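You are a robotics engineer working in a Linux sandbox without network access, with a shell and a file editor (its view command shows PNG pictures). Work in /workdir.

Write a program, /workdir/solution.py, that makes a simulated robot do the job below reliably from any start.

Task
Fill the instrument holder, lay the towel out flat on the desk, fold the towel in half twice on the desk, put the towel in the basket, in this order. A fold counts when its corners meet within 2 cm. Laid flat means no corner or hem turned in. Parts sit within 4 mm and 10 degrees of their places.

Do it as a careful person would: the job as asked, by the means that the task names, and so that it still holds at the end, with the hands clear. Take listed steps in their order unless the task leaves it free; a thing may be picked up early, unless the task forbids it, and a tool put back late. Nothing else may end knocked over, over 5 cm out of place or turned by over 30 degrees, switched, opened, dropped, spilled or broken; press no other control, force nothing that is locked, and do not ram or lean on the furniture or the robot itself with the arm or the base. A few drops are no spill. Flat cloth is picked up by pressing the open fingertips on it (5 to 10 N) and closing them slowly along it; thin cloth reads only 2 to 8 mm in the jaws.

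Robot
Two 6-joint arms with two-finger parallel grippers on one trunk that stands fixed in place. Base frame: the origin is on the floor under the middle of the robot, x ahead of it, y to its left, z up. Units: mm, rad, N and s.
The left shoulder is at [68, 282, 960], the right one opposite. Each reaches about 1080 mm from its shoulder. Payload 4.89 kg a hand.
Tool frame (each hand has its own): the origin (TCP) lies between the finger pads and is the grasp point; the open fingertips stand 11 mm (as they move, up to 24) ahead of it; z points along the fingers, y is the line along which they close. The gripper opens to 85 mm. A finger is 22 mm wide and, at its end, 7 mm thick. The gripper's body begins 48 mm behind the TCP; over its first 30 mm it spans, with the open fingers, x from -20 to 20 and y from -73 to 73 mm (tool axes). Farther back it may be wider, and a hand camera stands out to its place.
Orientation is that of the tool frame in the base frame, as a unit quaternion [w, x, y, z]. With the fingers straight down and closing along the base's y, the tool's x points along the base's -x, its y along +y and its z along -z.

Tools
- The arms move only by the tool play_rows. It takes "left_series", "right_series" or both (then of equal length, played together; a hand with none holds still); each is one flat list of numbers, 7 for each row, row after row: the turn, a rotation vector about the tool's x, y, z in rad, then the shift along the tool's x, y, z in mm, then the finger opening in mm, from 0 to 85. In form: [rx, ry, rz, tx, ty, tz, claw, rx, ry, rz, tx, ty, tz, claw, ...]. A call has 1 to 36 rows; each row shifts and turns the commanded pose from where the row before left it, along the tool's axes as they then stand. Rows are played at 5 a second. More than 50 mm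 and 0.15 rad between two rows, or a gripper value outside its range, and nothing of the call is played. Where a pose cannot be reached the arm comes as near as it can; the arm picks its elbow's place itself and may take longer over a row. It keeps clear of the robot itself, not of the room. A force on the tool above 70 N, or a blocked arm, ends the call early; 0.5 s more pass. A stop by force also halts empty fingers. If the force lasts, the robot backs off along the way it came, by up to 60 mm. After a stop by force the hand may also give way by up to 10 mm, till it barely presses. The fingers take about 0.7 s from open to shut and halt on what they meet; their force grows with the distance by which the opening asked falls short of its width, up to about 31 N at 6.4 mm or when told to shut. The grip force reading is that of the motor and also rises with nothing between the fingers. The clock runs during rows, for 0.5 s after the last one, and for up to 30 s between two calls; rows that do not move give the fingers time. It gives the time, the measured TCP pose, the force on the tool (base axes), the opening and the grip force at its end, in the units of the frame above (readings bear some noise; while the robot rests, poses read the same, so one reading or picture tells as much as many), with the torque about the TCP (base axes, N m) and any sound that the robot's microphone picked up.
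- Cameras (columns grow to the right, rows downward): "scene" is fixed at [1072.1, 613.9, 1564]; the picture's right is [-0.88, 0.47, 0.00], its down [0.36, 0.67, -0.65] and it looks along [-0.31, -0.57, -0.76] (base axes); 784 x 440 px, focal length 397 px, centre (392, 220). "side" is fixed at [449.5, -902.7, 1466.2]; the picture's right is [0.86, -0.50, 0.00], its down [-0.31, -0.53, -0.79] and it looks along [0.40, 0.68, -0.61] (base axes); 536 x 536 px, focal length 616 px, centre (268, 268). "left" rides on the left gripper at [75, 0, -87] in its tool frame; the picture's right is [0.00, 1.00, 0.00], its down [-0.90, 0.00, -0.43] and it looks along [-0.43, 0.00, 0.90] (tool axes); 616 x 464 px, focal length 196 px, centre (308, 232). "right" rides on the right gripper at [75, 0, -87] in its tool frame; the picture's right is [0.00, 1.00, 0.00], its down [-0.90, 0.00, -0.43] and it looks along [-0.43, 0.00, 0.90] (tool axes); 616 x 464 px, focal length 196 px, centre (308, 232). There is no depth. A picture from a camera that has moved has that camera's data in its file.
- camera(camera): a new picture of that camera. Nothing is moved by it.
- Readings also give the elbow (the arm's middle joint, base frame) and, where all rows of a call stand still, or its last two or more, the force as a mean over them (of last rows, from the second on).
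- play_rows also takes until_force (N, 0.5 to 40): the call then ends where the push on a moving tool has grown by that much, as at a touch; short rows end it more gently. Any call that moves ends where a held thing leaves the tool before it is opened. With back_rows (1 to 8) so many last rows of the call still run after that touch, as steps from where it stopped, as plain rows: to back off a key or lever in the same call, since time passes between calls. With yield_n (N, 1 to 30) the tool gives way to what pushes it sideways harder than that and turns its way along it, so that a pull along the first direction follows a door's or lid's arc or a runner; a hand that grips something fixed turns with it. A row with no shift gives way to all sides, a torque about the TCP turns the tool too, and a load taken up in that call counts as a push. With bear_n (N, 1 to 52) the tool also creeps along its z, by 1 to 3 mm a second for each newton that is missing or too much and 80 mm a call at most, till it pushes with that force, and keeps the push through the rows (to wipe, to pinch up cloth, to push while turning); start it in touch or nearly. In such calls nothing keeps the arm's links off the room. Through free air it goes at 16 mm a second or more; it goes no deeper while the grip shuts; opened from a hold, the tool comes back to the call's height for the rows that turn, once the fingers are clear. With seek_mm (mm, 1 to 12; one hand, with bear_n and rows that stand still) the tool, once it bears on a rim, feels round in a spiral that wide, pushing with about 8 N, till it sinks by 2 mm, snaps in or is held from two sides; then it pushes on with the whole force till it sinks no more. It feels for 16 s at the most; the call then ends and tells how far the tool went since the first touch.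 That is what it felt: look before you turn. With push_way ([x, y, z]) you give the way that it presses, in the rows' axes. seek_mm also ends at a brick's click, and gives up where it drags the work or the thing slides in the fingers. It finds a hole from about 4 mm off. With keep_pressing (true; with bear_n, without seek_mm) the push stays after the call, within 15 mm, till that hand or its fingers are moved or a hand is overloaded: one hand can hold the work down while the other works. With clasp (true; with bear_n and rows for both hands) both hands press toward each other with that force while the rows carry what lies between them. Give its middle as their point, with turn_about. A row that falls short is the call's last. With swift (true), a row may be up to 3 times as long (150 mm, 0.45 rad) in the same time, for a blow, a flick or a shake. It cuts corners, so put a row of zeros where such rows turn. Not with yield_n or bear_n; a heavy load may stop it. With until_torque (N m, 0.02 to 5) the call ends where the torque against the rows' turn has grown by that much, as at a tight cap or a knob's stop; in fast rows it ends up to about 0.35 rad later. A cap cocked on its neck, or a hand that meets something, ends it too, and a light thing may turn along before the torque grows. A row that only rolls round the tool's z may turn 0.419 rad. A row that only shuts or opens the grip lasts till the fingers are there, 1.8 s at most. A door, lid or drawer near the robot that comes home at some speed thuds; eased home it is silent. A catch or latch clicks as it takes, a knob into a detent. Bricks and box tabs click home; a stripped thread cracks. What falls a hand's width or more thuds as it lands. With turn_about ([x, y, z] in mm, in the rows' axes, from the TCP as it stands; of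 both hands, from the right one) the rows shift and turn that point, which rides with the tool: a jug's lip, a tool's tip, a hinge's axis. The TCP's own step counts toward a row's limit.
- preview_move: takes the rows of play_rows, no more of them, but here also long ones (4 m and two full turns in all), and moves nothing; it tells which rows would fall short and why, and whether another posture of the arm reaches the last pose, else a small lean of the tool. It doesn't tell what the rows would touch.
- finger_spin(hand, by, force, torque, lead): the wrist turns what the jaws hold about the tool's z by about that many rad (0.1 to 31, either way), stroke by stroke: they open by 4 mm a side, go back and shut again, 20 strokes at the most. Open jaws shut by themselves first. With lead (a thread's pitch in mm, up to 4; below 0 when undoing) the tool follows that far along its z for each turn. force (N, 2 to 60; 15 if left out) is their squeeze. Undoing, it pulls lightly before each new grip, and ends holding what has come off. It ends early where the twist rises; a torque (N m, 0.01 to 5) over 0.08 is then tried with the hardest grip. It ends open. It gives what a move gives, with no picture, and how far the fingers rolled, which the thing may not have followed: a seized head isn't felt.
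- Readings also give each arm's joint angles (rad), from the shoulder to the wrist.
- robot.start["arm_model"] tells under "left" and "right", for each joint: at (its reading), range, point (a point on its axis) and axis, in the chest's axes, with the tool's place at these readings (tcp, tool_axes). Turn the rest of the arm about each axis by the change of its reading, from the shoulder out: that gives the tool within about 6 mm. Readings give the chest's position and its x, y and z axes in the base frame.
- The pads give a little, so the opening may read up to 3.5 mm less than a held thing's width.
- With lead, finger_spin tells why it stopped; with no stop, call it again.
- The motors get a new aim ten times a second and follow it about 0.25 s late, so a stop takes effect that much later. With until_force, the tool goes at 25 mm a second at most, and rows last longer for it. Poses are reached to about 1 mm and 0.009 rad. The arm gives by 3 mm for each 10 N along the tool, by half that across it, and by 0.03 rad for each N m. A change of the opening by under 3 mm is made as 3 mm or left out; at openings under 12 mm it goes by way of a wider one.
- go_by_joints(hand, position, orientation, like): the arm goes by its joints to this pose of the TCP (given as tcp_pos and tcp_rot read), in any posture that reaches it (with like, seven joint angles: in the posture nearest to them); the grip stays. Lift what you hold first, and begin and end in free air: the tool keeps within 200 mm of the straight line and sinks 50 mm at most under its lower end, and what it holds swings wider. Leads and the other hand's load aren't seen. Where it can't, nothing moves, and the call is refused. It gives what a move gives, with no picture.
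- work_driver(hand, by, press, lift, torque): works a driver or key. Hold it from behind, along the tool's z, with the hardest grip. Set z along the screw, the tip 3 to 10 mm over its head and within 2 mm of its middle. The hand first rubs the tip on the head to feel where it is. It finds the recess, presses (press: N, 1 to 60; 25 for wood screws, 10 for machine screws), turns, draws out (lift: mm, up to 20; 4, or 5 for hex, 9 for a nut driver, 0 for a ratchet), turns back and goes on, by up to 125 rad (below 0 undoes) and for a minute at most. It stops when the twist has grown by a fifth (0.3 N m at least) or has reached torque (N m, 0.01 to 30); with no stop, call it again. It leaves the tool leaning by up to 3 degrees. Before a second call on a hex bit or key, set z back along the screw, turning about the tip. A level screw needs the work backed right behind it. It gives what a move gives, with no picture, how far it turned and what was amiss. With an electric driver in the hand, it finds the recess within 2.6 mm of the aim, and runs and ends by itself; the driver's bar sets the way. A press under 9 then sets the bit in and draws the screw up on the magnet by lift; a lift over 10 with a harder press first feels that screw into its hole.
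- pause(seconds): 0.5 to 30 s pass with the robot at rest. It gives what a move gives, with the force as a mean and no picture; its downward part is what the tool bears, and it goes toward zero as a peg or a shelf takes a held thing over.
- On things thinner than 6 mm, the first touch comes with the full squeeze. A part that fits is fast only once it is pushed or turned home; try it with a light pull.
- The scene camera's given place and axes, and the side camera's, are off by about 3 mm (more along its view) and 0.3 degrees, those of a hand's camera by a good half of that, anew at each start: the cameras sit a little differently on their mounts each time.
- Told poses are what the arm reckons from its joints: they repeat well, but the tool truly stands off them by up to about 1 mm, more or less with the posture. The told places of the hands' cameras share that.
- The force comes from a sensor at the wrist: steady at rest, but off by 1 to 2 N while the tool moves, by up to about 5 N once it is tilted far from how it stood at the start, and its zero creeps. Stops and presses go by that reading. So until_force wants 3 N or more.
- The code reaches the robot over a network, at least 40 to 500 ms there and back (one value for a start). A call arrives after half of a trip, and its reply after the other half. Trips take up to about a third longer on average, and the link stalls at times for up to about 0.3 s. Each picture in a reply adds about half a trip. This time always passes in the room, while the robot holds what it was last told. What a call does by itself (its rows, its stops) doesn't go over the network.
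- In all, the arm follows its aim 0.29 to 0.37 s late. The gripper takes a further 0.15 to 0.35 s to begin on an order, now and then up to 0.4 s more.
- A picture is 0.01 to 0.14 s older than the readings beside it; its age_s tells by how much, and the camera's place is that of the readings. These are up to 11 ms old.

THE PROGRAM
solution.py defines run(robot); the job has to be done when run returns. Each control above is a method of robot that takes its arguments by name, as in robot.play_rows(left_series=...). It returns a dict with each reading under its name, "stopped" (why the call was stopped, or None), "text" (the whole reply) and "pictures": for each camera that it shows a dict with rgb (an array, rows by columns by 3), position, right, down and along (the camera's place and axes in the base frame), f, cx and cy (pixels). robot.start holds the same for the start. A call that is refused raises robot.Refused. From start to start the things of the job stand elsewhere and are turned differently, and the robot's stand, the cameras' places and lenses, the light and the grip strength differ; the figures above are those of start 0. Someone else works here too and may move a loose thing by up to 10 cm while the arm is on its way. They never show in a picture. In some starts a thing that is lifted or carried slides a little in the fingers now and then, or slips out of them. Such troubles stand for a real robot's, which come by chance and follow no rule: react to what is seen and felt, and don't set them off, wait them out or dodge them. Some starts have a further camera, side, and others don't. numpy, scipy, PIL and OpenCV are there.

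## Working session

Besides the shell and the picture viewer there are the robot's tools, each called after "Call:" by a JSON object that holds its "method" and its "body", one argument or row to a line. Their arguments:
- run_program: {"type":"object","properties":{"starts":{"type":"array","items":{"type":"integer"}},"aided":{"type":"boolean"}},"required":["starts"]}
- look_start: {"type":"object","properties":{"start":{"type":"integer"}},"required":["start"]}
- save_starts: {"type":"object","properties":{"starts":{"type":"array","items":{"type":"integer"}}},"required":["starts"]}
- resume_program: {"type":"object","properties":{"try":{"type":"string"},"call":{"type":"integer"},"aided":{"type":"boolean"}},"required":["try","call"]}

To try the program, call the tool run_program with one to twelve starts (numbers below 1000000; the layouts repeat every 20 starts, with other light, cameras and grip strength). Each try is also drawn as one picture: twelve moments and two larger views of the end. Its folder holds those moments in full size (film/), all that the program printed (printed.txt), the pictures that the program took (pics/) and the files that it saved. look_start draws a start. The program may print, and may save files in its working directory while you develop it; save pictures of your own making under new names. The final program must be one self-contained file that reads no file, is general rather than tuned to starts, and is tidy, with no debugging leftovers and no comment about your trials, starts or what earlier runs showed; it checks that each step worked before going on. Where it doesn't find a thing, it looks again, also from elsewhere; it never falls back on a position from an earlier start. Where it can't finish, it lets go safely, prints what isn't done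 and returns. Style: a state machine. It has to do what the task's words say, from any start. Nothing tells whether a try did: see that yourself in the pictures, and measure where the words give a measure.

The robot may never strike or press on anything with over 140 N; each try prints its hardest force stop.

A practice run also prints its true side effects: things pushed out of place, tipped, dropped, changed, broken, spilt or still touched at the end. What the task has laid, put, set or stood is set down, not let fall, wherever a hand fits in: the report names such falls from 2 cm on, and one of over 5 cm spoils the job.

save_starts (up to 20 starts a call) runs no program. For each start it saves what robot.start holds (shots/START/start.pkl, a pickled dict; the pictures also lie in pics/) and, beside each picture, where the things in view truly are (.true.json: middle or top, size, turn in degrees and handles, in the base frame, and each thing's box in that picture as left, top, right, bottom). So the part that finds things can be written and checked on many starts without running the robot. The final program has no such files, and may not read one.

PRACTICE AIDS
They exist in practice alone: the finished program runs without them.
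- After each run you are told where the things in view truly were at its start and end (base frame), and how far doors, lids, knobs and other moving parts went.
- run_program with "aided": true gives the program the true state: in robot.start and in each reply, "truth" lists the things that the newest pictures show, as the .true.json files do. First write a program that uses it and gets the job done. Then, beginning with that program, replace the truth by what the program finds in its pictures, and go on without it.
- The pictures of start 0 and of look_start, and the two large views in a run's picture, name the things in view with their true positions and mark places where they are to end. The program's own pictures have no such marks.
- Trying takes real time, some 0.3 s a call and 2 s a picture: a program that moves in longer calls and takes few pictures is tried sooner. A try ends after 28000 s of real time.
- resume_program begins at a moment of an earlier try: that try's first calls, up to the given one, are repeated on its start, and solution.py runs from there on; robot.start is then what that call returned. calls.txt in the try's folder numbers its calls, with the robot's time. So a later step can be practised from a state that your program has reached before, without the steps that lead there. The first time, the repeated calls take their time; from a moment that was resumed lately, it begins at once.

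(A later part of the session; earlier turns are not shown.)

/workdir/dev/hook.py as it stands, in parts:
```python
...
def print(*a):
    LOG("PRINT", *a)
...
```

```bash
cd /workdir; cat src/30_rigid.py
```

```text
# ------------------------------------------------------ rigid things: shapes and fitting

def along_outline(outline, spacing, margin=0.0):
    """Evenly spread points of a closed outline, with its direction at each."""
    points, ways = [], []
    for a, b in zip(outline, np.roll(outline, -1, 0)):
        length = np.linalg.norm(b - a)
        count = max(1, int(round(length / spacing)))
        for s in margin + (np.arange(count) + 0.5) / count * (length - 2 * margin):
            points.append(a + s * unit(b - a))
            ways.append(unit(b - a))
    return np.array(points), np.array(ways)


class Shape:
    """A solid of convex pieces, standing on z = 0, that can tell its visible edges."""
    signed = False

    def __init__(self, *pieces, marks=()):
        """Pieces and marks are lists of (outline, height); a mark is a line on the first piece."""
        self.pieces = [np.vstack([at(outline, z) for outline, z in rings]) for rings in pieces]
        self.hulls = [ConvexHull(piece) for piece in self.pieces]
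        self.corners = np.vstack(self.pieces)
        self.height = self.corners[:, 2].max()
        edges = []
        for number, (piece, hull) in enumerate(zip(self.pieces, self.hulls)):
            for face, neighbours in enumerate(hull.neighbors):
                for corner, other in enumerate(neighbours):
                    first, second = hull.equations[[face, other], :3]
                    if face < other and first @ second < 0.9999:
                        a, b = piece[np.delete(hull.simplices[face], corner)]
                        count = max(1, int(np.linalg.norm(b - a) / 3.5))
                        edges += [(a + (k + 0.5) / count * (b - a), unit(b - a), first, second, number)
                                  for k in range(count)]
        faces = self.hulls[0].equations
        for outline, z in marks:
            for point, way in zip(*along_outline(at(outline, z), 3.5)):
                normal = faces[(faces @ np.r_[point, 1]).argmax(), :3]
                edges.append((point, way, normal, normal, 0))
        self.points, self.ways, self.first, self.second, self.piece = map(np.array, zip(*edges))
        self.sharp = ((self.first * self.second).sum(1) < 0.5) | (self.first == self.second).all(1)

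    def edges(self, eye):
        """Points and directions of the edges that are seen from this place."""
        sight = eye - self.points
        first, second = (self.first * sight).sum(1) > 0, (self.second * sight).sum(1) > 0
        seen = (first != second) | (first & self.sharp)
        for number, hull in enumerate(self.hulls if len(self.hulls) > 1 else ()):
            which = np.flatnonzero(seen & (self.piece != number))
            start = self.points[which] @ hull.equations[:, :3].T + hull.equations[:, 3] - 1.5
            rate = sight[which] @ hull.equations[:, :3].T + 1e-9
            enters = np.where(rate < 0, -start / rate, 0).max(1, initial=0)
            leaves = np.where(rate > 0, -start / rate, 1).min(1, initial=1)
            seen[which[enters < leaves]] = False
        return self.points[seen], self.ways[seen]


def lathe(*profile):
    return [(circle(radius), z) for radius, z in profile]


def prism(outline, height):
    return [(outline, 0.0), (outline, height)]


class Kind:
    """A kind of instrument: its shape, its colour at a level, and how the jaws may take it."""

    def __init__(self, name, shape, colour, level, tip_level, grips, symmetry, toppled=(), ends=1):
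        self.name, self.shape, self.colour = name, shape, colour
        self.tip_level = tip_level  # of the fingertips above the part's foot
        self.grips = grips          # yaw of the hand, shift along the part, width between the jaws
        # The turns that leave it as it is; with two like ends it may also be turned over.
        self.turns = [upright((0, 0), end * shape.height, 2 * np.pi * k / symmetry)
                      @ pose(rotation=turn([end * np.pi, 0, 0])) for end in range(ends) for k in range(symmetry)]
        # The ways it can rest: pose over the support, level of its outline, symmetry about the vertical.
        self.rests = [(np.eye(4), level, symmetry)] + [(rest, rest[2, 3], 1) for rest in toppled]


ROUND = 24
BLOCK = Kind("tone block", Shape(prism(box_outline(99.7, 37), 35.5)), "pale wood", 36, 19,
             [(0, 0, 38)], 2)
COWBELL = Kind("cowbell", Shape(prism(np.array([[35.5, 15.2], [-35.5, 24.2], [-35.5, -24.2],
                                                [35.5, -15.2]]), 28)), "dark", 28, 16,
               [(np.pi / 2, 0, 72), (-np.pi / 2, 0, 72), (0, 7, 42), (np.pi, 7, 42)], 1)
PIPE = Kind("pitch pipe", Shape(lathe((27, 0), (26.7, 22)), marks=lathe((24, 23))), "grey", 23, 13,
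            [(0, 0, 53)], ROUND)
BELL = Kind("hand bell", Shape(lathe((23, 0), (15, 26.5), (9, 35), (5, 37)),
                               lathe((4, 38), (7.5, 80), (7, 86), (4, 91))), "brass", 6, 62,
            [(0, 0, 15)], ROUND, toppled=[pose((-15, 0, 22), turn([0, 1.76, 0]))])
SHAKER = Kind("tube shaker", Shape(lathe((17.6, 0), (17.8, 68.3)), marks=lathe((18, 10), (18, 59.5))),
              "green", 69, 40, [(0, 0, 36)], ROUND,
              toppled=[pose((-35, 0, 18), turn([0, np.pi / 2, 0]))], ends=2)


class Part:
    """An instrument outside its pocket; 'freedom' is how its pose may differ from that seen."""

    def __init__(self, kind, place, freedom, score):
        self.kind, self.place, self.freedom, self.score = kind, place, freedom, score

    @property
    def middle(self):
        return apply(self.place, UP * self.kind.shape.height / 2)


class Holder:
    """The tray: a wooden frame round grey foam with red-floored pockets."""
    signed = True
    size, top, foam, floor = (212, 202), 22.0, 20.0, 6.0
    # In the order of the card: kind, middle and outline of each pocket.
    pockets = [(BLOCK, (-39.8, 61.6), box_outline(102.4, 40.7)),
               (COWBELL, (-53.8, -58.6), box_outline(74.6, 52.7)),
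               (PIPE, (55.6, -57.6), circle(28.4)),
               (BELL, (-24.9, 3.1), circle(24.4, 36)),
               (SHAKER, (65.5, 65.6), circle(19.4, 30)),
               (SHAKER, (65.5, 4.0), circle(19.4, 30))]
    kinds = [kind for kind, _, _ in pockets]
    shape = Shape(prism(box_outline(*size), top))

    def __init__(self, filled=()):
        """The edges of the empty pockets and of the frame, all darker on their left."""
        loops = [along_outline(at(outline + middle, self.foam), 4.0, 2.0 * (len(outline) == 4))
                 for number, (_, middle, outline) in enumerate(self.pockets) if number not in filled]
        loops.append(along_outline(at(box_outline(199, 189), self.top), 7.0, 4.0))
        self.points, self.ways = (np.vstack(rows) for rows in zip(*loops))

    @classmethod
    def seat(cls, holder, number):
        """The pose of a part that sits in this pocket."""
        return holder @ upright(cls.pockets[number][1], cls.floor, 0.0)

    def edges(self, eye):
        return self.points, self.ways


class Basket:
    size, top, floor = (300, 210), 40.0, 4.0
    shape = Shape(prism(box_outline(*size), top))
    walls = Shape(prism(box_outline(300, 4) + (0, 103), top), prism(box_outline(4, 210) + (148, 0), top),
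                  prism(box_outline(300, 4) - (0, 103), top), prism(box_outline(4, 210) - (148, 0), top))


def find_edges(view, model, seen_as, reach):
    """Search across the model's projected edges for those of the picture.

    Returns the model's points, the search directions, the pixels found and their weights.
    """
    points, ways = model.edges(inverse(seen_as)[:3, 3])
    pixels = view.pixels(apply(seen_as, points))
    keep = sample(view.free, pixels) > 0.99
    keep &= (abs(pixels - view.centre) < view.centre - reach - 2).all(1)
    points, ways, pixels = points[keep], ways[keep], pixels[keep]
    if not keep.any():
        return points, pixels, pixels, np.zeros(0)
    way = unit(view.pixels(apply(seen_as, points + ways)) - pixels)
    normal = across(way)
    steps = np.arange(-reach - 1, reach + 1.01, 0.5)
    lines = pixels[:, None] + steps[:, None] * normal[:, None]
    profile = sum(sample(view.rgb, lines + k * way[:, None]) for k in (-1.2, 0, 1.2)) / 3
    change = profile[:, 2:] - profile[:, :-2]
    strength = change[..., 1] if model.signed else np.sqrt((change ** 2).mean(-1))
    strength = strength / (profile.mean((1, 2))[:, None] + 20)
    before, here, after, steps = strength[:, :-2], strength[:, 1:-1], strength[:, 2:], steps[2:-2]
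    peaks = np.where((here >= before) & (here >= after), np.maximum(here, 0), 0)
    best = np.arange(len(here)), (np.sqrt(peaks) * np.exp(-(steps / reach) ** 2)).argmax(1)
    bend = np.minimum(before[best] - 2 * here[best] + after[best], -1e-6)
    offset = steps[best[1]] + 0.25 * np.clip((before[best] - after[best]) / bend, -1, 1)
    return points, normal, pixels + offset[:, None] * normal, ramp(peaks[best], 0.012, 0.05)


def align(views, model, seen_as, spread, reaches=(8, 6, 4, 3, 2, 2)):
    """Fit numbers so that the model's edges meet those of the pictures.

    seen_as(numbers, view) is the model's pose in that view's camera; spread tells how far
    each number may be expected to lie from zero.  Returns the numbers and the share of the
    model's visible edges that the pictures confirm.
    """
    spread = np.array(spread, float)
    numbers, agreement = np.zeros(len(spread)), 0.0
    for reach in reaches:
        found = [find_edges(view, model, seen_as(numbers * spread, view), reach) for view in views]
        weight = np.concatenate([item[3] for item in found])
        if len(weight) < 12:
            return numbers * spread, 0.0

        def misfit(values):
            return np.concatenate([
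                ((view.pixels(apply(seen_as(values * spread, view), points)) - pixels) * normal).sum(1)
                for view, (points, normal, pixels, _) in zip(views, found)])

        error = misfit(numbers)
        slope = np.array([misfit(numbers + step) - error for step in np.eye(len(spread)) * 1e-3]).T * 1e3
        for _ in range(4):
            weighted = slope.T * weight / (1 + (error / (0.25 * reach)) ** 2)
            step = -np.linalg.solve(weighted @ slope + 2 * np.eye(len(spread)),
                                    weighted @ error + 2 * numbers)
            numbers, error = numbers + step, error + slope @ step
        agreement = np.mean(weight * (abs(error) < 1.2))
    return numbers * spread, agreement


def fit_pose(views, model, guess, spread=(6, 6, 0, 0, 0, 0.1), **options):
    """Refine a pose; spread is its freedom along and about the base's axes."""
    def moved(six):
        return pose(guess[:3, 3]) @ nudge(six) @ pose(rotation=guess)

    numbers, agreement = align(views, model, lambda six, view: inverse(view.camera) @ moved(six),
                               spread, **options)
    return moved(numbers), agreement


def calibrate(views, guess):
    """How the hand camera sits on its mount, and the holder's pose, from views all round it."""
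    def seen_as(numbers, view):
        return inverse(view.told @ nudge(numbers[:6])) @ guess @ nudge(numbers[6:])

    numbers, agreement = align(views, Holder(), seen_as, [2, 2, 3] + [0.005] * 3 + [6, 6, 0.3, 0, 0, 0.1],
                               reaches=(9, 8, 6, 4, 3, 2, 2))
    return nudge(numbers[:6]), guess @ nudge(numbers[6:]), agreement


def stencil(outlines, yaw, step, radius):
    """The outlines, turned by yaw and filled, on a square patch of a Grid."""
    half = int(radius / step)
    patch = np.zeros((2 * half + 1, 2 * half + 1), np.uint8)
    for outline in outlines:
        cells = (outline @ turn(UP * yaw)[:2, :2].T / step + half)[:, ::-1]
        cv2.fillPoly(patch, [np.round(cells * 16).astype(np.int32)], 1, shift=4)
    return np.float32(patch)


def correlate(image, patch):
    return cv2.filter2D(np.float32(image), -1, patch / patch.sum(), borderType=cv2.BORDER_CONSTANT)


def spot_holder(views, grid, desk_z, filled=()):
    """The holder's rough pose, from its pattern of red pockets in grey foam."""
    red, foam = (grid.colour(views, name, desk_z + Holder.foam) for name in ("red", "dark"))
    outlines = [outline + middle for _, middle, outline in Holder.pockets]
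    empty = [outline for number, outline in enumerate(outlines) if number not in filled]
    best = (-np.inf, None)
    for yaw in np.radians(np.arange(0, 360, 3)):
        tray, rim = (stencil([box_outline(*np.add(Holder.size, more))], yaw, grid.step, 175)
                     for more in (-14, 20))
        score = correlate(foam - red, tray - stencil(outlines, yaw, grid.step, 175))
        score -= correlate(foam + red, rim - tray)
        if empty:
            score += correlate(red, stencil(empty, yaw, grid.step, 175))
        if score.max() > best[0]:
            best = score.max(), upright(grid.xy.reshape(-1, 2)[score.argmax()], desk_z, yaw)
    return best[1]


def spot_basket(views, grid, desk_z):
    """The pose of the white basket on the wooden desk, and how well its edges agree."""
    white, red = (grid.colour(views, name, desk_z + Basket.top) for name in ("grey", "towel"))
    best = (-np.inf, None)
    for yaw in np.radians(np.arange(-90, 90, 4)):
        body, halo = (stencil([box_outline(*np.add(Basket.size, more))], yaw, grid.step, 220)
                      for more in (0, 40))
        score = correlate(white + 0.7 * red, body) - correlate(white, halo - body)
        if score.max() > best[0]:
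            best = score.max(), upright(grid.xy.reshape(-1, 2)[score.argmax()], desk_z, yaw)
    place, agreement = fit_pose(views, Basket.shape, best[1])
    return place, agreement * (best[0] > 0.35)


def spot_edge(views, desk_z):
    """The x of the desk's near edge, where wood gives way to the grey floor."""
    y = np.mean([view.position[1] for view in views])
    grid = Grid((400, y - 300), (800, y + 250), 1.0)
    wood, count = grid.merge(views, [ramp(view.blue, 0.34, 0.04) for view in views], desk_z)
    rise = np.percentile((wood[8:] - wood[:-8]) * (count[:-8] > 0.9), 80, axis=1)
    weight = np.maximum(rise - rise.max() / 2, 0)
    if rise.max() < 0.4:
        raise Setback("the desk's edge is not in view")
    return weight @ grid.xy[4:-4, 0, 0] / weight.sum()


def peaks(score, grid, count, apart):
    """The cells of the highest scores that lie this far apart."""
    score = score.copy()
    for _ in range(count):
        cell = np.unravel_index(score.argmax(), score.shape)
        yield cell, score[cell]
        score[dist(grid.xy, grid.xy[cell]) < apart] = -np.inf


def spot_kind(views, grid, allowed, kind, way, support, perched):
    """Likely poses of such a part that rests this way at the support's height, perhaps askew."""
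    rest, level, symmetry = way
    own, wood = (grid.colour(views, name, support + level) for name in (kind.colour, "desk"))
    lines = grid.lines(views, support + level)
    outline = hull_of(apply(rest, kind.shape.pieces[0]))
    yaws = [0.0] if symmetry == ROUND else np.radians(np.arange(0, 360 / symmetry, 7.5))
    scores = []
    for yaw in yaws:
        body = stencil([outline], yaw, grid.step, 75)
        halo = cv2.dilate(body, cv2.getStructuringElement(cv2.MORPH_ELLIPSE, (11, 11))) - body
        border = line_ways(cv2.GaussianBlur(body, (0, 0), 0.7), 0.1, 0.3)
        score = correlate(own, body) + sum(
            cv2.filter2D(image, -1, patch) for image, patch in zip(lines, border)) / np.hypot(*border).sum()
        scores.append(score if perched else score + correlate(0.3 * (wood - 1) - 0.5 * own, halo))
    freedom = (4, 4, 4 * perched, 0.15 * perched, 0.15 * perched, 0.1 * (symmetry != ROUND))
    for cell, score in peaks(np.where(allowed, np.max(scores, 0), -1), grid, 3, 25):
        if score > 0.35:
            guess = upright(grid.xy[cell], support, yaws[np.argmax([layer[cell] for layer in scores])])
            place, agreement = fit_pose(views, kind.shape, guess @ rest, freedom, reaches=(5, 4, 4, 3, 2, 2))
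            score = agreement * colour_share(views, kind, place, perched) - 0.04 * perched
            yield Part(kind, place, freedom, score)


def colour_share(views, kind, place, on_foam):
    """From 0.3 to 1: how well the pictures show this kind's colour within a part at this place."""
    colour = "wood" if on_foam and kind.colour == "pale wood" else kind.colour
    body = kind.shape.pieces[0]
    points = apply(place, np.vstack([body + (body.mean(0) - body) * share for share in (0.3, 0.6)]))
    seen = sum(sample(view.free, view.project(points)).sum() for view in views)
    own = sum(sample(view.free * view.colour(colour), view.project(points)).sum() for view in views)
    return 0.3 + 0.7 * ramp(own / max(seen, 1), 0.1, 0.6)


def spot_parts(views, grid, holder, filled, strays=False):
    """The parts that are not yet in their pockets; strays may lie toppled or on top of the holder."""
    wanted = [kind for number, kind in enumerate(Holder.kinds) if number not in filled]
    beside = outside(grid.xy, footprint(holder, box_outline(*Holder.size)))
    paper = ndimage.uniform_filter(grid.colour(views, "white", holder[2, 3]), (5, 80))
    on_desk = (beside > 5) & (paper < 0.4)  # the white card bears pictures of the parts
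    supports = [(on_desk, 0, False)] + strays * [(beside < 0, 10, True), (beside < 25, 21, True)]
    options = [part for kind in dict.fromkeys(wanted) for way in kind.rests[:1 + strays]
               for allowed, height, perched in supports
               for part in spot_kind(views, grid, allowed, kind, way, holder[2, 3] + height, perched)]
    parts, taken = [], [Holder.seat(holder, number)[:3, 3] for number in filled]
    for part in sorted(options, key=lambda option: -option.score):
        LOG("option", part.kind.name, part.score, part.middle, ERR(part.kind, part.place)) if part.score > 0.45 else 0  #DBG
        if part.score > 0.55 and part.kind in wanted and all(dist(part.middle, other) > 28 for other in taken):
            wanted.remove(part.kind)
            parts.append(part)
            taken.append(part.middle)
    return parts


def seated(views, holder, number):
    """Whether the pictures show this pocket with its part lying level on its floor."""
    kind, seat = Holder.kinds[number], Holder.seat(holder, number)
    place, agreement = fit_pose(views, kind.shape, seat, (1, 1, 3, 0.05, 0.05, 0), reaches=(5, 4, 3, 2, 2))
    foot = at(Holder.pockets[number][2], 0.0)
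    raised = (apply(place, foot) - apply(seat, foot))[:, 2].max()
    LOG("seated", kind.name, "colour", colour_share(views, kind, place, True), "agree", agreement, "raised", raised, "true", ERR(kind, seat))  #DBG
    return agreement * colour_share(views, kind, place, True) > 0.45 and raised < 7
```

```bash
cd /workdir; grep -c "left the tool" runs/02[2-5]_*/printed.txt runs/02[2-5]_*/log.txt | grep -v ":0"
```

```text
runs/022_start60/log.txt:2
runs/022_start62/log.txt:2
runs/022_start87/log.txt:2
runs/023_start146/log.txt:2
runs/023_start72/log.txt:2
runs/023_start85/log.txt:2
runs/024_start102/log.txt:2
runs/024_start111/log.txt:2
runs/025_start102/log.txt:2
runs/025_start111/log.txt:2
```

```bash
cd /workdir; cat src/10_geometry.py src/20_view.py
```

```text
# ---------------------------------------------------------------------------- geometry

def unit(v):
    v = np.asarray(v, float)
    return v / np.maximum(np.linalg.norm(v, axis=-1, keepdims=True), 1e-9)


def dist(a, b):
    """Distance seen from above."""
    return np.linalg.norm(np.asarray(a)[..., :2] - np.asarray(b)[..., :2], axis=-1)


def wrap(angle):
    return (angle + np.pi) % (2 * np.pi) - np.pi


def heading(v):
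    return np.arctan2(v[1], v[0])


def towards(angle):
    return np.array([np.cos(angle), np.sin(angle)])


def across(v):
    """The vector(s) turned by a quarter turn to the left."""
    v = np.asarray(v)
    return np.stack([-v[..., 1], v[..., 0]], -1)


def at(xy, z):
    """The point(s) xy at height z."""
    xy = np.asarray(xy, float)[..., :2]
    return np.concatenate([xy, np.broadcast_to(z, xy.shape[:-1])[..., None]], -1)


def turn(rotvec):
    return Rotation.from_rotvec(rotvec).as_matrix()


def rotvec(matrix):
    return Rotation.from_matrix(matrix[:3, :3]).as_rotvec()


def pose(position=(0, 0, 0), rotation=np.eye(3)):
    matrix = np.eye(4)
    matrix[:3, :3], matrix[:3, 3] = rotation[:3, :3], position
    return matrix


def upright(xy, z, yaw):
    return pose(at(xy, z), turn(UP * yaw))


def nudge(six):
    """The pose of a small shift (first three numbers) and turn (last three)."""
    return pose(six[:3], turn(six[3:]))


def shifted(matrix, by):
    return pose(matrix[:3, 3] + by, matrix)


def at_height(matrix, z):
    return pose(at(matrix[:3, 3], z), matrix)


def inverse(matrix):
    return pose(-matrix[:3, :3].T @ matrix[:3, 3], matrix[:3, :3].T)


def apply(matrix, points):
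    return np.asarray(points, float) @ matrix[:3, :3].T + matrix[:3, 3]


def blend(a, b, share):
    """The pose that lies this share of the way from a to b."""
    return pose(a[:3, 3] + share * (b[:3, 3] - a[:3, 3]),
                a[:3, :3] @ turn(share * rotvec(inverse(a) @ b)))


def pointing(yaw, lean=0.0, lean_to=None):
    """Fingers down, the camera looking along yaw, the fingertips swung out towards lean_to."""
    way = towards(yaw if lean_to is None else lean_to)
    return turn(-lean * at(across(way), 0.0)) @ turn(UP * yaw) @ np.diag([-1.0, 1.0, -1.0])


def box_outline(length, width):
    return np.array([[1, 1], [-1, 1], [-1, -1], [1, -1]]) * [length / 2, width / 2]


def circle(radius, count=40):
    return radius * towards(np.linspace(0, 2 * np.pi, count, endpoint=False)).T


def footprint(place, outline):
    return apply(place, at(outline, 0.0))[:, :2]


def hull_of(points):
    """The anticlockwise convex outline of the points, seen from above."""
    points = np.asarray(points)[:, :2]
    return points[ConvexHull(points).vertices]


def outside(points, polygon):
    """How far each point lies outside a convex anticlockwise polygon (negative: inside)."""
    normals = -across(unit(np.roll(polygon, -1, 0) - polygon))
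    return (np.asarray(points)[..., :2] @ normals.T - (polygon * normals).sum(1)).max(-1)


class Space:
    """The room between things that stand on the desk, each given by its corner points."""

    def __init__(self, things):
        self.things = [(hull_of(thing), thing[:, 2].max()) for thing in things]

    def near(self, points, within):
        """For each thing, how far beside it and above it the points lie that may be that near."""
        for hull, top in self.things:
            low = points[((points[:, :2] > hull.min(0) - within).all(1)
                          & (points < at(hull.max(0), top) + within).all(1))]
            if len(low):
                yield outside(low, hull), low[:, 2] - top

    def room(self, points, most=25.0):
        """The least distance of the points from any thing."""
        return min([most] + [np.maximum(beside, above).min() for beside, above in self.near(points, most)])

    def lift(self, points, margin, clearance):
        """How far the points have to rise to clear all things that come within the margin."""
        return max([0.0] + [clearance - above[beside < margin].min(initial=clearance)
                            for beside, above in self.near(points, clearance)])


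# ------------------------------------------------------------------ the robot's own shape

def fingertip(opening):
    """How far the fingertips stand ahead of the TCP: they swing forward as they shut."""
    return 11 + 0.546 * (np.sqrt(57.15 ** 2 - (min(opening, OPEN) / 2 + 4) ** 2) - 33.2)


def gripper_pieces(opening):
    """Convex pieces of fingers and palm, as corner points in the tool frame."""
    tip, half = fingertip(opening), opening / 2
    links = [(11, [(half, tip), (half + 8, tip), (half, tip - 38), (half + 10, tip - 38)]),
             (14, [(half + 4, tip - 22), (half + 15, tip - 22), (half, tip - 48),
                   (half + 31, tip - 48), (half + 31, tip - 60)]),
             (20, [(half - 2, tip - 46), (half + 29, tip - 52), (73, -80), (5, -80)])]
    pieces = [[(x, side * y, z) for x in (-depth, depth) for y, z in section]
              for side in (1, -1) for depth, section in links]
    pieces.append([(x, y, z) for y in (-30, 30)
                   for x, z in ((-20, -52), (20, -52), (38, -70), (38, -86), (-30, -86))])
    return [np.array(piece, float) for piece in pieces]


def hand_points(opening):
    """Points all over the hand, camera and wrist included, in the tool frame."""
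    cube = np.array(list(itertools.product((-1, 1), repeat=3)), float)
    pieces = gripper_pieces(opening) + [cube * 23 + (84, 0, -104), cube * 26 + (-52, 0, -125),
                                        cube * (38, 38, 60) + (0, 0, -150)]
    return np.vstack(pieces + [(piece[:, None] * 2 + piece).reshape(-1, 3) / 3 for piece in pieces])


class Arm:
    """What one arm can reach, from the link lengths that the robot reports."""

    def __init__(self, start, hand):
        model = start["arm_model"][hand]
        point, axis = np.array(model["point"]), np.array(model["axis"])
        self.base = point[0] + start["chest position"]
        self.offset = (point[5] - point[0]) @ axis[1]
        self.wrist = abs((point[6] - point[5]) @ axis[5])
        self.tool = abs((model["tcp"] - point[5]) @ axis[6])
        self.length = sum(np.linalg.norm(np.cross(point[b] - point[a], axis[1]))
                          for a, b in ((1, 3), (3, 4)))

    def wrist_joints(self, goal):
        """The places of the joint behind the hand and of that at the forearm's end, and the arm's pan."""
        centre = goal[:3, 3] - self.tool * goal[:3, 2]
        pan = self.outward(centre) - np.arcsin(np.clip(self.offset / dist(centre, self.base), -1, 1))
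        link = unit(np.cross(goal[:3, 2], at(across(towards(pan)), 0.0)))
        return np.array([centre, centre - self.wrist * link]), pan

    def posture(self, goal):
        """Reach to spare, roll of the last joint, and height of the wrist's lowest joint."""
        joints, pan = self.wrist_joints(goal)
        link, forearm_end = joints[0] - joints[1], joints[1] - self.base
        spare = self.length - np.hypot(forearm_end[:2] @ towards(pan), forearm_end[2])
        roll = np.arctan2(np.cross(link, goal[:3, 0]) @ goal[:3, 2], -link @ goal[:3, 0])
        return spare, roll, joints[:, 2].min()

    def reaches(self, goal, spare=10.0):
        left, roll, _ = self.posture(goal)
        return left > spare and abs(roll) < 2.9

    def outward(self, position):
        return heading(np.asarray(position)[:2] - self.base[:2])

    def leaned(self, goal, spare=14.0, pivot=None, most=1.4):
        """The pose swung outward about the pivot (or its TCP) just enough to come within reach."""
        pivot = goal[:3, 3] if pivot is None else pivot
        axis = -at(across(towards(self.outward(pivot))), 0.0)
        best = (-np.inf, goal)
        for lean in np.arange(0, most + 0.01, 0.02):
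            option = pose(pivot, turn(axis * lean)) @ shifted(goal, -pivot) if lean else goal
            left = self.posture(option)[0]
            if left > spare:
                return option
            if left > best[0]:
                best = (left, option)
        return best[1]
# ---------------------------------------------------------------------------- pictures

def ramp(value, none, full):
    """A soft threshold: 0 at 'none', 1 at 'full'."""
    return np.clip((value - none) / (full - none), 0, 1)


def sample(image, pixels):
    """The image's values at these (column, row) places; 0 outside it."""
    grid = np.asarray(pixels, np.float32)
    flat = np.clip(grid.reshape(len(grid), -1, 2), -1e4, 1e4)
    values = cv2.remap(image, flat[..., 0], flat[..., 1], cv2.INTER_LINEAR)
    return values.reshape(grid.shape[:-1] + image.shape[2:])


def line_ways(image, faint, clear):
    """The direction of the image's edges as two images, the cosine and sine of twice its angle."""
    slope = np.atleast_3d(cv2.Sobel(image, -1, 1, 0) + 1j * cv2.Sobel(image, -1, 0, 1)) / 8
    square = (slope ** 2).mean(-1)
    square *= ramp(np.sqrt(abs(square)), faint, clear) / (abs(square) + 1e-9)
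    return np.float32([square.real, square.imag])


class View:
    """One picture with its camera.  'free' marks the pixels that the own hand does not hide."""

    def __init__(self, picture, mount=np.eye(4), tool=None, opening=OPEN):
        axes = np.array([picture[name] for name in ("right", "down", "along")], float).T
        self.told = pose(picture["position"], turn(rotvec(axes)))
        self.camera = self.told @ mount
        self.tool, self.colours = tool, {}
        self.focal = picture["f"]
        self.centre = np.array([picture["cx"], picture["cy"]]) - 0.5
        self.rgb = cv2.GaussianBlur(np.asarray(picture["rgb"], np.float32), (0, 0), 0.8)
        self.free = np.ones(self.rgb.shape[:2], np.float32)
        if tool is not None:
            for piece in gripper_pieces(opening):
                self.free *= 1 - self.shadow(apply(tool, piece), grow=5)
        red, green, blue = np.moveaxis(np.log(self.rgb + 8), -1, 0)
        tones = np.dstack([green, red - green, blue - green])
        wood = (self.free > 0) & (abs(tones[..., 1] - 0.3) < 0.22) & (tones[..., 2] < -0.2)
        desk = np.median(tones[wood], 0) if wood.sum() > 2000 else (4.7, 0.26, -0.45)
        # Brightness, redness and blueness against the desk's wood, which cancels colour casts.
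        self.light, self.red, self.blue = np.moveaxis(tones - np.float32(desk), -1, 0).copy()

    @property
    def position(self):
        return self.camera[:3, 3]

    def pixels(self, seen):
        """Pixels of points given in the camera's frame."""
        return self.centre + self.focal * seen[..., :2] / np.maximum(seen[..., 2:], 1.0)

    def project(self, points):
        return self.pixels(apply(inverse(self.camera), points))

    def rays(self, pixels):
        return unit(at((np.asarray(pixels) - self.centre) / self.focal, 1.0)) @ self.camera[:3, :3].T

    def on_plane(self, pixels, z):
        rays = self.rays(pixels)
        return self.position + rays * (z - self.position[2]) / np.minimum(rays[..., 2:], -1e-3)

    def shadow(self, points, grow=0):
        """Mask of the pixels that a convex thing with these corners covers."""
        mask = np.zeros(self.rgb.shape[:2], np.float32)
        hull = cv2.convexHull(np.clip(self.project(points), -3e3, 3e3).round().astype(np.int32))
        cv2.fillConvexPoly(mask, hull, 1.0)
        if grow:
            cv2.polylines(mask, [hull], True, 1.0, 2 * grow)
        return mask

    def colour(self, name):
        """How well each pixel agrees with a material, from 0 to 1."""
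        if name not in self.colours:
            self.colours[name] = np.float32(self.match(name))
        return self.colours[name]

    def match(self, name):
        light, red, blue = self.light, self.red, self.blue
        if name == "red":
            return ramp(red, 0.05, 0.25) * ramp(blue, 0.15, 0.32)
        if name == "towel":  # red with a pale sheen; 0.5 lies midway on a blurred border
            tint = (red + 0.6 * blue) * ramp(blue, 0.0, 0.15)
            border = np.maximum(0.42 * cv2.dilate(tint, np.ones((7, 7))), 0.17)
            return np.maximum(ramp(tint, 0, 2 * border), cv2.erode(tint, np.ones((5, 5))) > 0.17)
        if name == "green":
            return ramp(red, -0.38, -0.55)
        if name == "brass":
            return ramp(blue, -0.3, -0.6) * ramp(red, -0.3, -0.15)
        if name == "wood":
            return ramp(blue, 0.25, 0.13) * ramp(red, -0.35, -0.22)
        if name == "pale wood":
            return ramp(light, 0.08, 0.28) * self.colour("wood")
        if name == "desk":
            return ramp(abs(red), 0.24, 0.14) * ramp(abs(blue), 0.3, 0.2)
        grey = ramp(abs(red + 0.28), 0.2, 0.1) * ramp(blue, 0.14, 0.27)
        if name == "dark":
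            return grey * ramp(light, 0.15, -0.25)
        if name == "white":
            return grey * ramp(light, -0.25, 0.1)
        return grey


class Grid:
    """A map of the desk seen from above; rows run along x and columns along y."""

    def __init__(self, low, high, step):
        self.low, self.step = np.array(low[:2], float), step
        axes = [np.arange(a, b, step) for a, b in zip(low[:2], high[:2])]
        self.xy = np.stack(np.meshgrid(*axes, indexing="ij"), -1)

    @classmethod
    def around(cls, centre, radius, step):
        return cls(np.asarray(centre)[:2] - radius, np.asarray(centre)[:2] + radius, step)

    def cells(self, xy):
        """(column, row) of places on the desk."""
        return ((np.asarray(xy)[..., :2] - self.low) / self.step)[..., ::-1]

    def places(self, cells):
        return np.asarray(cells, float)[..., ::-1] * self.step + self.low

    def merge(self, views, images, z):
        """The mean of the images laid on the level z, and how many views see each cell."""
        total = count = 0
        for view, image in zip(views, images):
            pixels = view.project(at(self.xy, z))
            free = sample(view.free, pixels)
            total, count = total + free * sample(np.float32(image), pixels), count + free
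        return total / np.maximum(count, 0.5), count

    def colour(self, views, name, z):
        return self.merge(views, [view.colour(name) for view in views], z)[0]

    def lines(self, views, z):
        """The direction of the edges that the pictures agree on at the level z."""
        total = count = 0
        for view in views:
            pixels = view.project(at(self.xy, z))
            free = cv2.erode(sample(view.free, pixels), np.ones((3, 3)))
            total = total + free * line_ways(np.log(sample(view.rgb, pixels) + 20), 0.02, 0.07)
            count = count + free
        return total / np.maximum(count, 0.5)


LEFT_HALF = Grid((560, -260), (1120, 640), 3)
RIGHT_HALF = Grid((520, -780), (1150, 0), 4)
```

```bash
cd /workdir; python3 dev/pics.py '^tail' 5 1.6 560,-300,900,300 runs/025_start118; grep -E "^(tail|corner|spread)" runs/025_start118/log.txt | cut -c1-150
```

```text
corner right [851.6 -35.3] 0.41 -110.02 3.14
tail [[676.0, 64.0], [602.0, 31.0], [807.0, 10.0]]
corner left [676.   64.4] 0.24 -103.38 0.0
spread 491.26 [ 1.6 -1.9  0. ] [ 0.5  2.6 -0.6] 4.8 2.7
tail [[744.0, -81.0], [639.0, -66.0], [796.0, 58.0]]
corner right [743.7 -81.5] 1.0 128.9 0.0
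spread 501.43 [ 0.7 -2.7 -0.5] [ 0.7  3.1 -0.1] 4.8 4.0
tail [[786.0, -85.0], [824.0, -71.0], [659.0, -39.0]]
corner right [786.2 -84.9] 0.24 71.91 0.0
tail [[671.0, 84.0], [745.0, 56.0], [576.0, 51.0]]
corner left [671.2  84.2] 0.15 -109.26 0.0
spread 463.63 [ 0.  -2.3  0.1] [ 0.7  3.3 -0.1] 5.2 6.3
tail [[597.0, -55.0], [695.0, -42.0], [777.0, 16.0]]
corner right [695.4 -42.2] 0.31 133.76 0.0
spread 444.07 [ 0.4 -3.  -0.5] [0.8 2.4 0. ] 4.8 9.2
tail [[595.0, -63.0], [711.0, -49.0], [754.0, -6.0]]
corner right [710.5 -49.3] 0.36 136.36 0.0
spread 452.03 [ 0.1 -3.3 -0.3] [ 0.2  2.2 -0.3] 4.8 4.0
tail [[780.0, 59.0], [667.0, 58.0], [829.0, -13.0]]
corner left [780.1  59.1] 0.43 -129.3 0.0
spread 454.1 [ 0.  -3.1 -0.2] [0.2 2.6 0.2] 4.8 4.4
tail [[666.0, -70.0]]
corner right [665.6 -70.2] 0.62 58.19 0.0
spread 472.57 [ 0.7 -3.  -0.1] [ 0.1  2.8 -0.2] 4.4 4.8
tail [[723.0, 74.0], [644.0, 38.0], [636.0, -24.0]]
corner left [723.3  73.6] 0.54 -96.22 0.0
spread 477.33 [ 0.6 -3.6 -1.1] [0.3 2.3 0.1] 6.1 4.8
tail [[667.0, -65.0], [795.0, -14.0]]
corner right [667.4 -64.6] 0.69 58.45 0.0
spread 477.5 [-0.4 -3.5 -0.3] [ 0.2  2.6 -0.4] 5.2 5.2
tail [[720.0, 48.0], [752.0, 48.0], [628.0, 5.0], [800.0, -61.0]]
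corner left [720.3  48.1] 0.0 -83.35 0.0
spread 466.47 [ 0.4 -3.5 -0.7] [0.6 2.7 0.1] 6.7 5.2
tail [[648.0, -44.0], [791.0, -11.0]]
corner right [648.  -44.5] 0.74 52.57 0.0
spread 471.1 [-0.3 -4.1 -0.7] [ 0.6  2.6 -0.1] 6.7 6.1
tail [[691.0, 70.0], [805.0, 28.0]]
corner left [691.3  70.3] 0.99 -90.85 0.0
spread 491.9 [ 0.  -4.  -0.7] [ 0.3  3.3 -0.3] 4.0 4.8
tail [[724.0, -132.0], [806.0, -119.0], [620.0, 130.0]]
corner right [ 723.6 -132. ] 1.0 53.48 0.0
spread 537.1 [-0.5 -1.7 -0.6] [ 0.5  0.8 -0.1] 4.0 4.0
corner right [ 664.  -108.8] 1.0 20.57 0.0
spread 260.7 [ 0.3 -3.4 -0.3] [ 0.3  3.5 -0.2] 4.0 4.0
```

View /workdir/v/a.png

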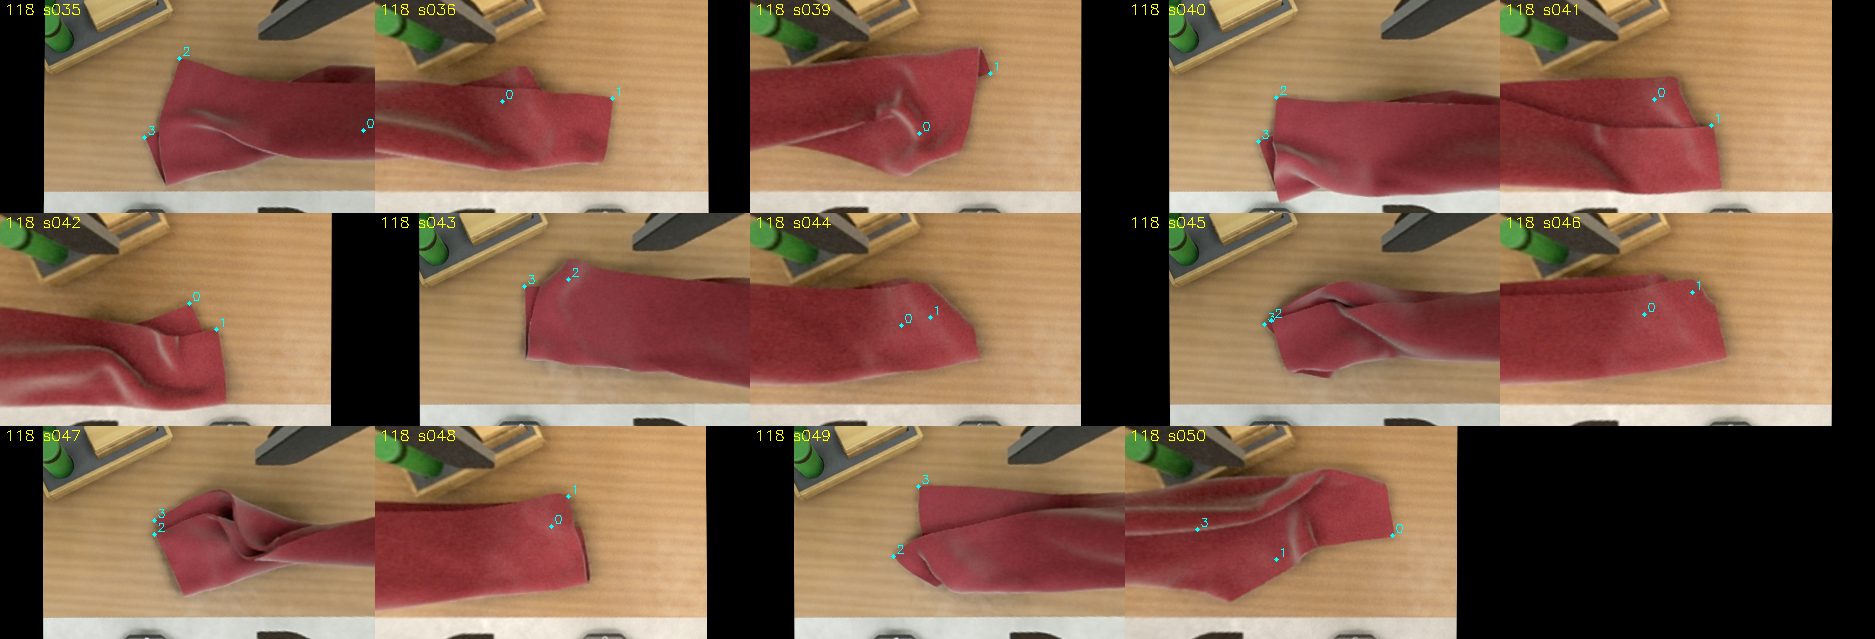

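```bash
cd /workdir; python3 - <<'E'
import glob,re,collections
S=collections.defaultdict(list)
for f in sorted(glob.glob('runs/02[1-5]_*/log.txt')):
    st=[l.split() for l in open(f) if l.startswith('STATE')]
    names=[' '.join(s[1:-2]) for s in st]; k=0
    for a,b,c in zip(names,names[1:],names[2:]+['']):
        if a=='take corner': k=0
        if a=='lay diagonal':
            ok=b=='take neighbour' and c=='lay flat'; S[min(k,4)].append(ok); k=0 if ok else k+1
for k in sorted(S): print(k,sum(S[k]),len(S[k]))
E
```

```text
0 48 89
1 17 40
2 10 23
3 4 12
4 5 28
```

```bash
cd /workdir; cat dev/lay.py; python3 dev/lay.py runs/025_start*; for d in runs/025_start*; do echo -n "${d: -3} "; grep "^basket?" $d/log.txt | sed 's/.*GAP//'; done
```

```text
"""offsets of the four corners by layer (bottom first, relative to the 2nd) after fold 2, before basket, in basket"""
import sys,re
import numpy as np
acc={}
for d in sys.argv[1:]:
    T=None; out=[]; order=None
    for l in open(d+'/log.txt'):
        m=re.search(r'snap \S+ \((\[\[.*?\]\])',l)
        if m: T=np.array(eval(m.group(1)))
        for k in ('folded? 4','before basket','basket?'):
            if l.startswith(k):
                if k=='folded? 4': order=T[:,2].argsort()
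                R=(T[order]-T[order][1])[[0,2,3],:2]; acc.setdefault(k,[]).append(R)
                g=np.linalg.norm(T[:,None,:2]-T[:,:2],axis=2).max(); g3=np.linalg.norm(T[:,None]-T,axis=2).max()
                out.append(k[:3]+' '+' '.join('%3d,%3d'%tuple(r) for r in R)+' g%2d/%2d'%(g,g3))
    print(d[-3:],' | '.join(out))
for k,v in acc.items(): print(k,np.median(v,0).tolist())
102 fol  -4, -1  -1,  2  -3,  0 g 4/22 | bef   1, -5  -2, -3  -1, -8 g 8/23 | bas  -1, -5   2, -2   3, -9 g 9/24
109 fol  -7,  2   4,  1   0, -1 g11/21 | bef  -2, -5  -1,  4   2, -1 g 9/20 | bas  -2, -6   1,  3   5, -3 g 9/22
111 fol  -5,  2   4,  1  -2,  3 g 9/16 | bef  -1, -4   0,  3  -3, -5 g 8/17 | bas  -2, -2   0,  3  -1, -6 g 9/18
113 fol  -4,  3  -6,  2  -7,  4 g 8/17 | bef  -4, -5  -3, -8  -8,-14 g16/20 | bas  -6, -5  -1, -8  -4,-15 g15/20
114 fol  -4,  1   3,  1  -5,  1 g 8/18 | bef  -1, -4  -1,  2  -2, -9 g11/19 | bas  -4, -5   2,  2   1,-10 g12/20
115 fol  -8,  1   4, -1   2, -1 g12/22 | bef  -1, -8   0,  3  -2, -1 g11/24 | bas  -2, -5   3,  3   4,  0 g 9/22
117 fol  -4,  3  -4,  2  -6,  4 g 7/17 | bef  -3, -2  -3, -4  -5, -9 g10/17 | bas  -5, -4   2, -3   1,-10 g10/19
118 fol  -4, -2   3,  0  -4,  1 g 7/20 | bef   1, -4  -1,  2  -3, -8 g10/19
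119 fol  -6,  4  -3,  1  -5, -1 g 7/23 | bef  -5, -6  -2, -4  -1, -8 g 8/22 | bas  -7, -4   4, -2   7, -6 g14/30
120 fol  -9,  4  -6, -1  -7, -2 g 9/21 | bef  -4, -7   1, -6   1, -9 g 9/21 | bas  -3, -7   9, -5  10, -8 g13/23
121 fol  -6,  5   1,  1   1,  2 g 8/21 | bef  -5, -5  -1,  0  -3, -2 g 7/20 | bas  -9, -7   1, -1   1, -2 g11/24
123 fol  -4,  4   3, -1   0,  1 g 8/18 | bef  -5, -3   1,  2  -2, -4 g 7/18 | bas -13, -7   5,  2   3, -3 g20/23
folded? 4 [[-4.5, 2.5], [2.0, 1.0], [-3.5, 1.0]]
before basket [[-2.5, -5.0], [-1.0, 1.0], [-2.0, -8.0]]
basket? [[-4.0, -5.0], [2.0, -1.0], [3.0, -6.0]]
102  ([(8, 5), (9, 3), (11, 7), (16, 4), (20, 9), (25, 6)], [[680, -400, 747], [684, -404, 771], [683, -397, 762], [681, -395, 753]])
109  ([(8, 6), (9, 7), (11, 3), (17, 6), (19, 9), (22, 8)], [[682, -397, 752], [683, -394, 763], [687, -400, 768], [680, -403, 747]])
111  ([(6, 3), (7, 3), (11, 9), (12, 5), (14, 6), (18, 4)], [[684, -405, 765], [683, -401, 747], [685, -399, 752], [685, -396, 758]])
113  ([(9, 8), (9, 8), (11, 8), (14, 6), (20, 16), (21, 10)], [[680, -402, 765], [678, -392, 747], [684, -387, 752], [683, -395, 760]])
114  ([(8, 3), (8, 6), (13, 12), (16, 9), (17, 10), (20, 7)], [[682, -398, 752], [684, -396, 760], [683, -408, 766], [678, -403, 747]])
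115  ([(7, 4), (9, 5), (10, 3), (15, 4), (15, 9), (22, 8)], [[679, -404, 747], [685, -399, 768], [684, -396, 759], [681, -399, 754]])
117  ([(8, 6), (9, 4), (9, 7), (14, 7), (16, 10), (19, 8)], [[683, -403, 765], [677, -397, 748], [682, -393, 752], [684, -396, 760]])
118 119  ([(9, 4), (11, 8), (13, 5), (19, 11), (22, 9), (30, 14)], [[681, -400, 750], [695, -402, 777], [692, -398, 765], [688, -396, 757]])
120  ([(7, 3), (9, 8), (14, 10), (19, 12), (20, 13), (24, 13)], [[677, -395, 751], [686, -400, 761], [687, -403, 767], [674, -402, 747]])
121  ([(6, 1), (8, 1), (14, 2), (14, 11), (18, 12), (25, 11)], [[689, -400, 761], [688, -399, 755], [679, -406, 747], [689, -401, 769]])
123  ([(8, 5), (10, 5), (15, 15), (16, 4), (23, 20), (24, 16)], [[689, -399, 767], [673, -403, 750], [686, -396, 752], [691, -394, 761]])
```

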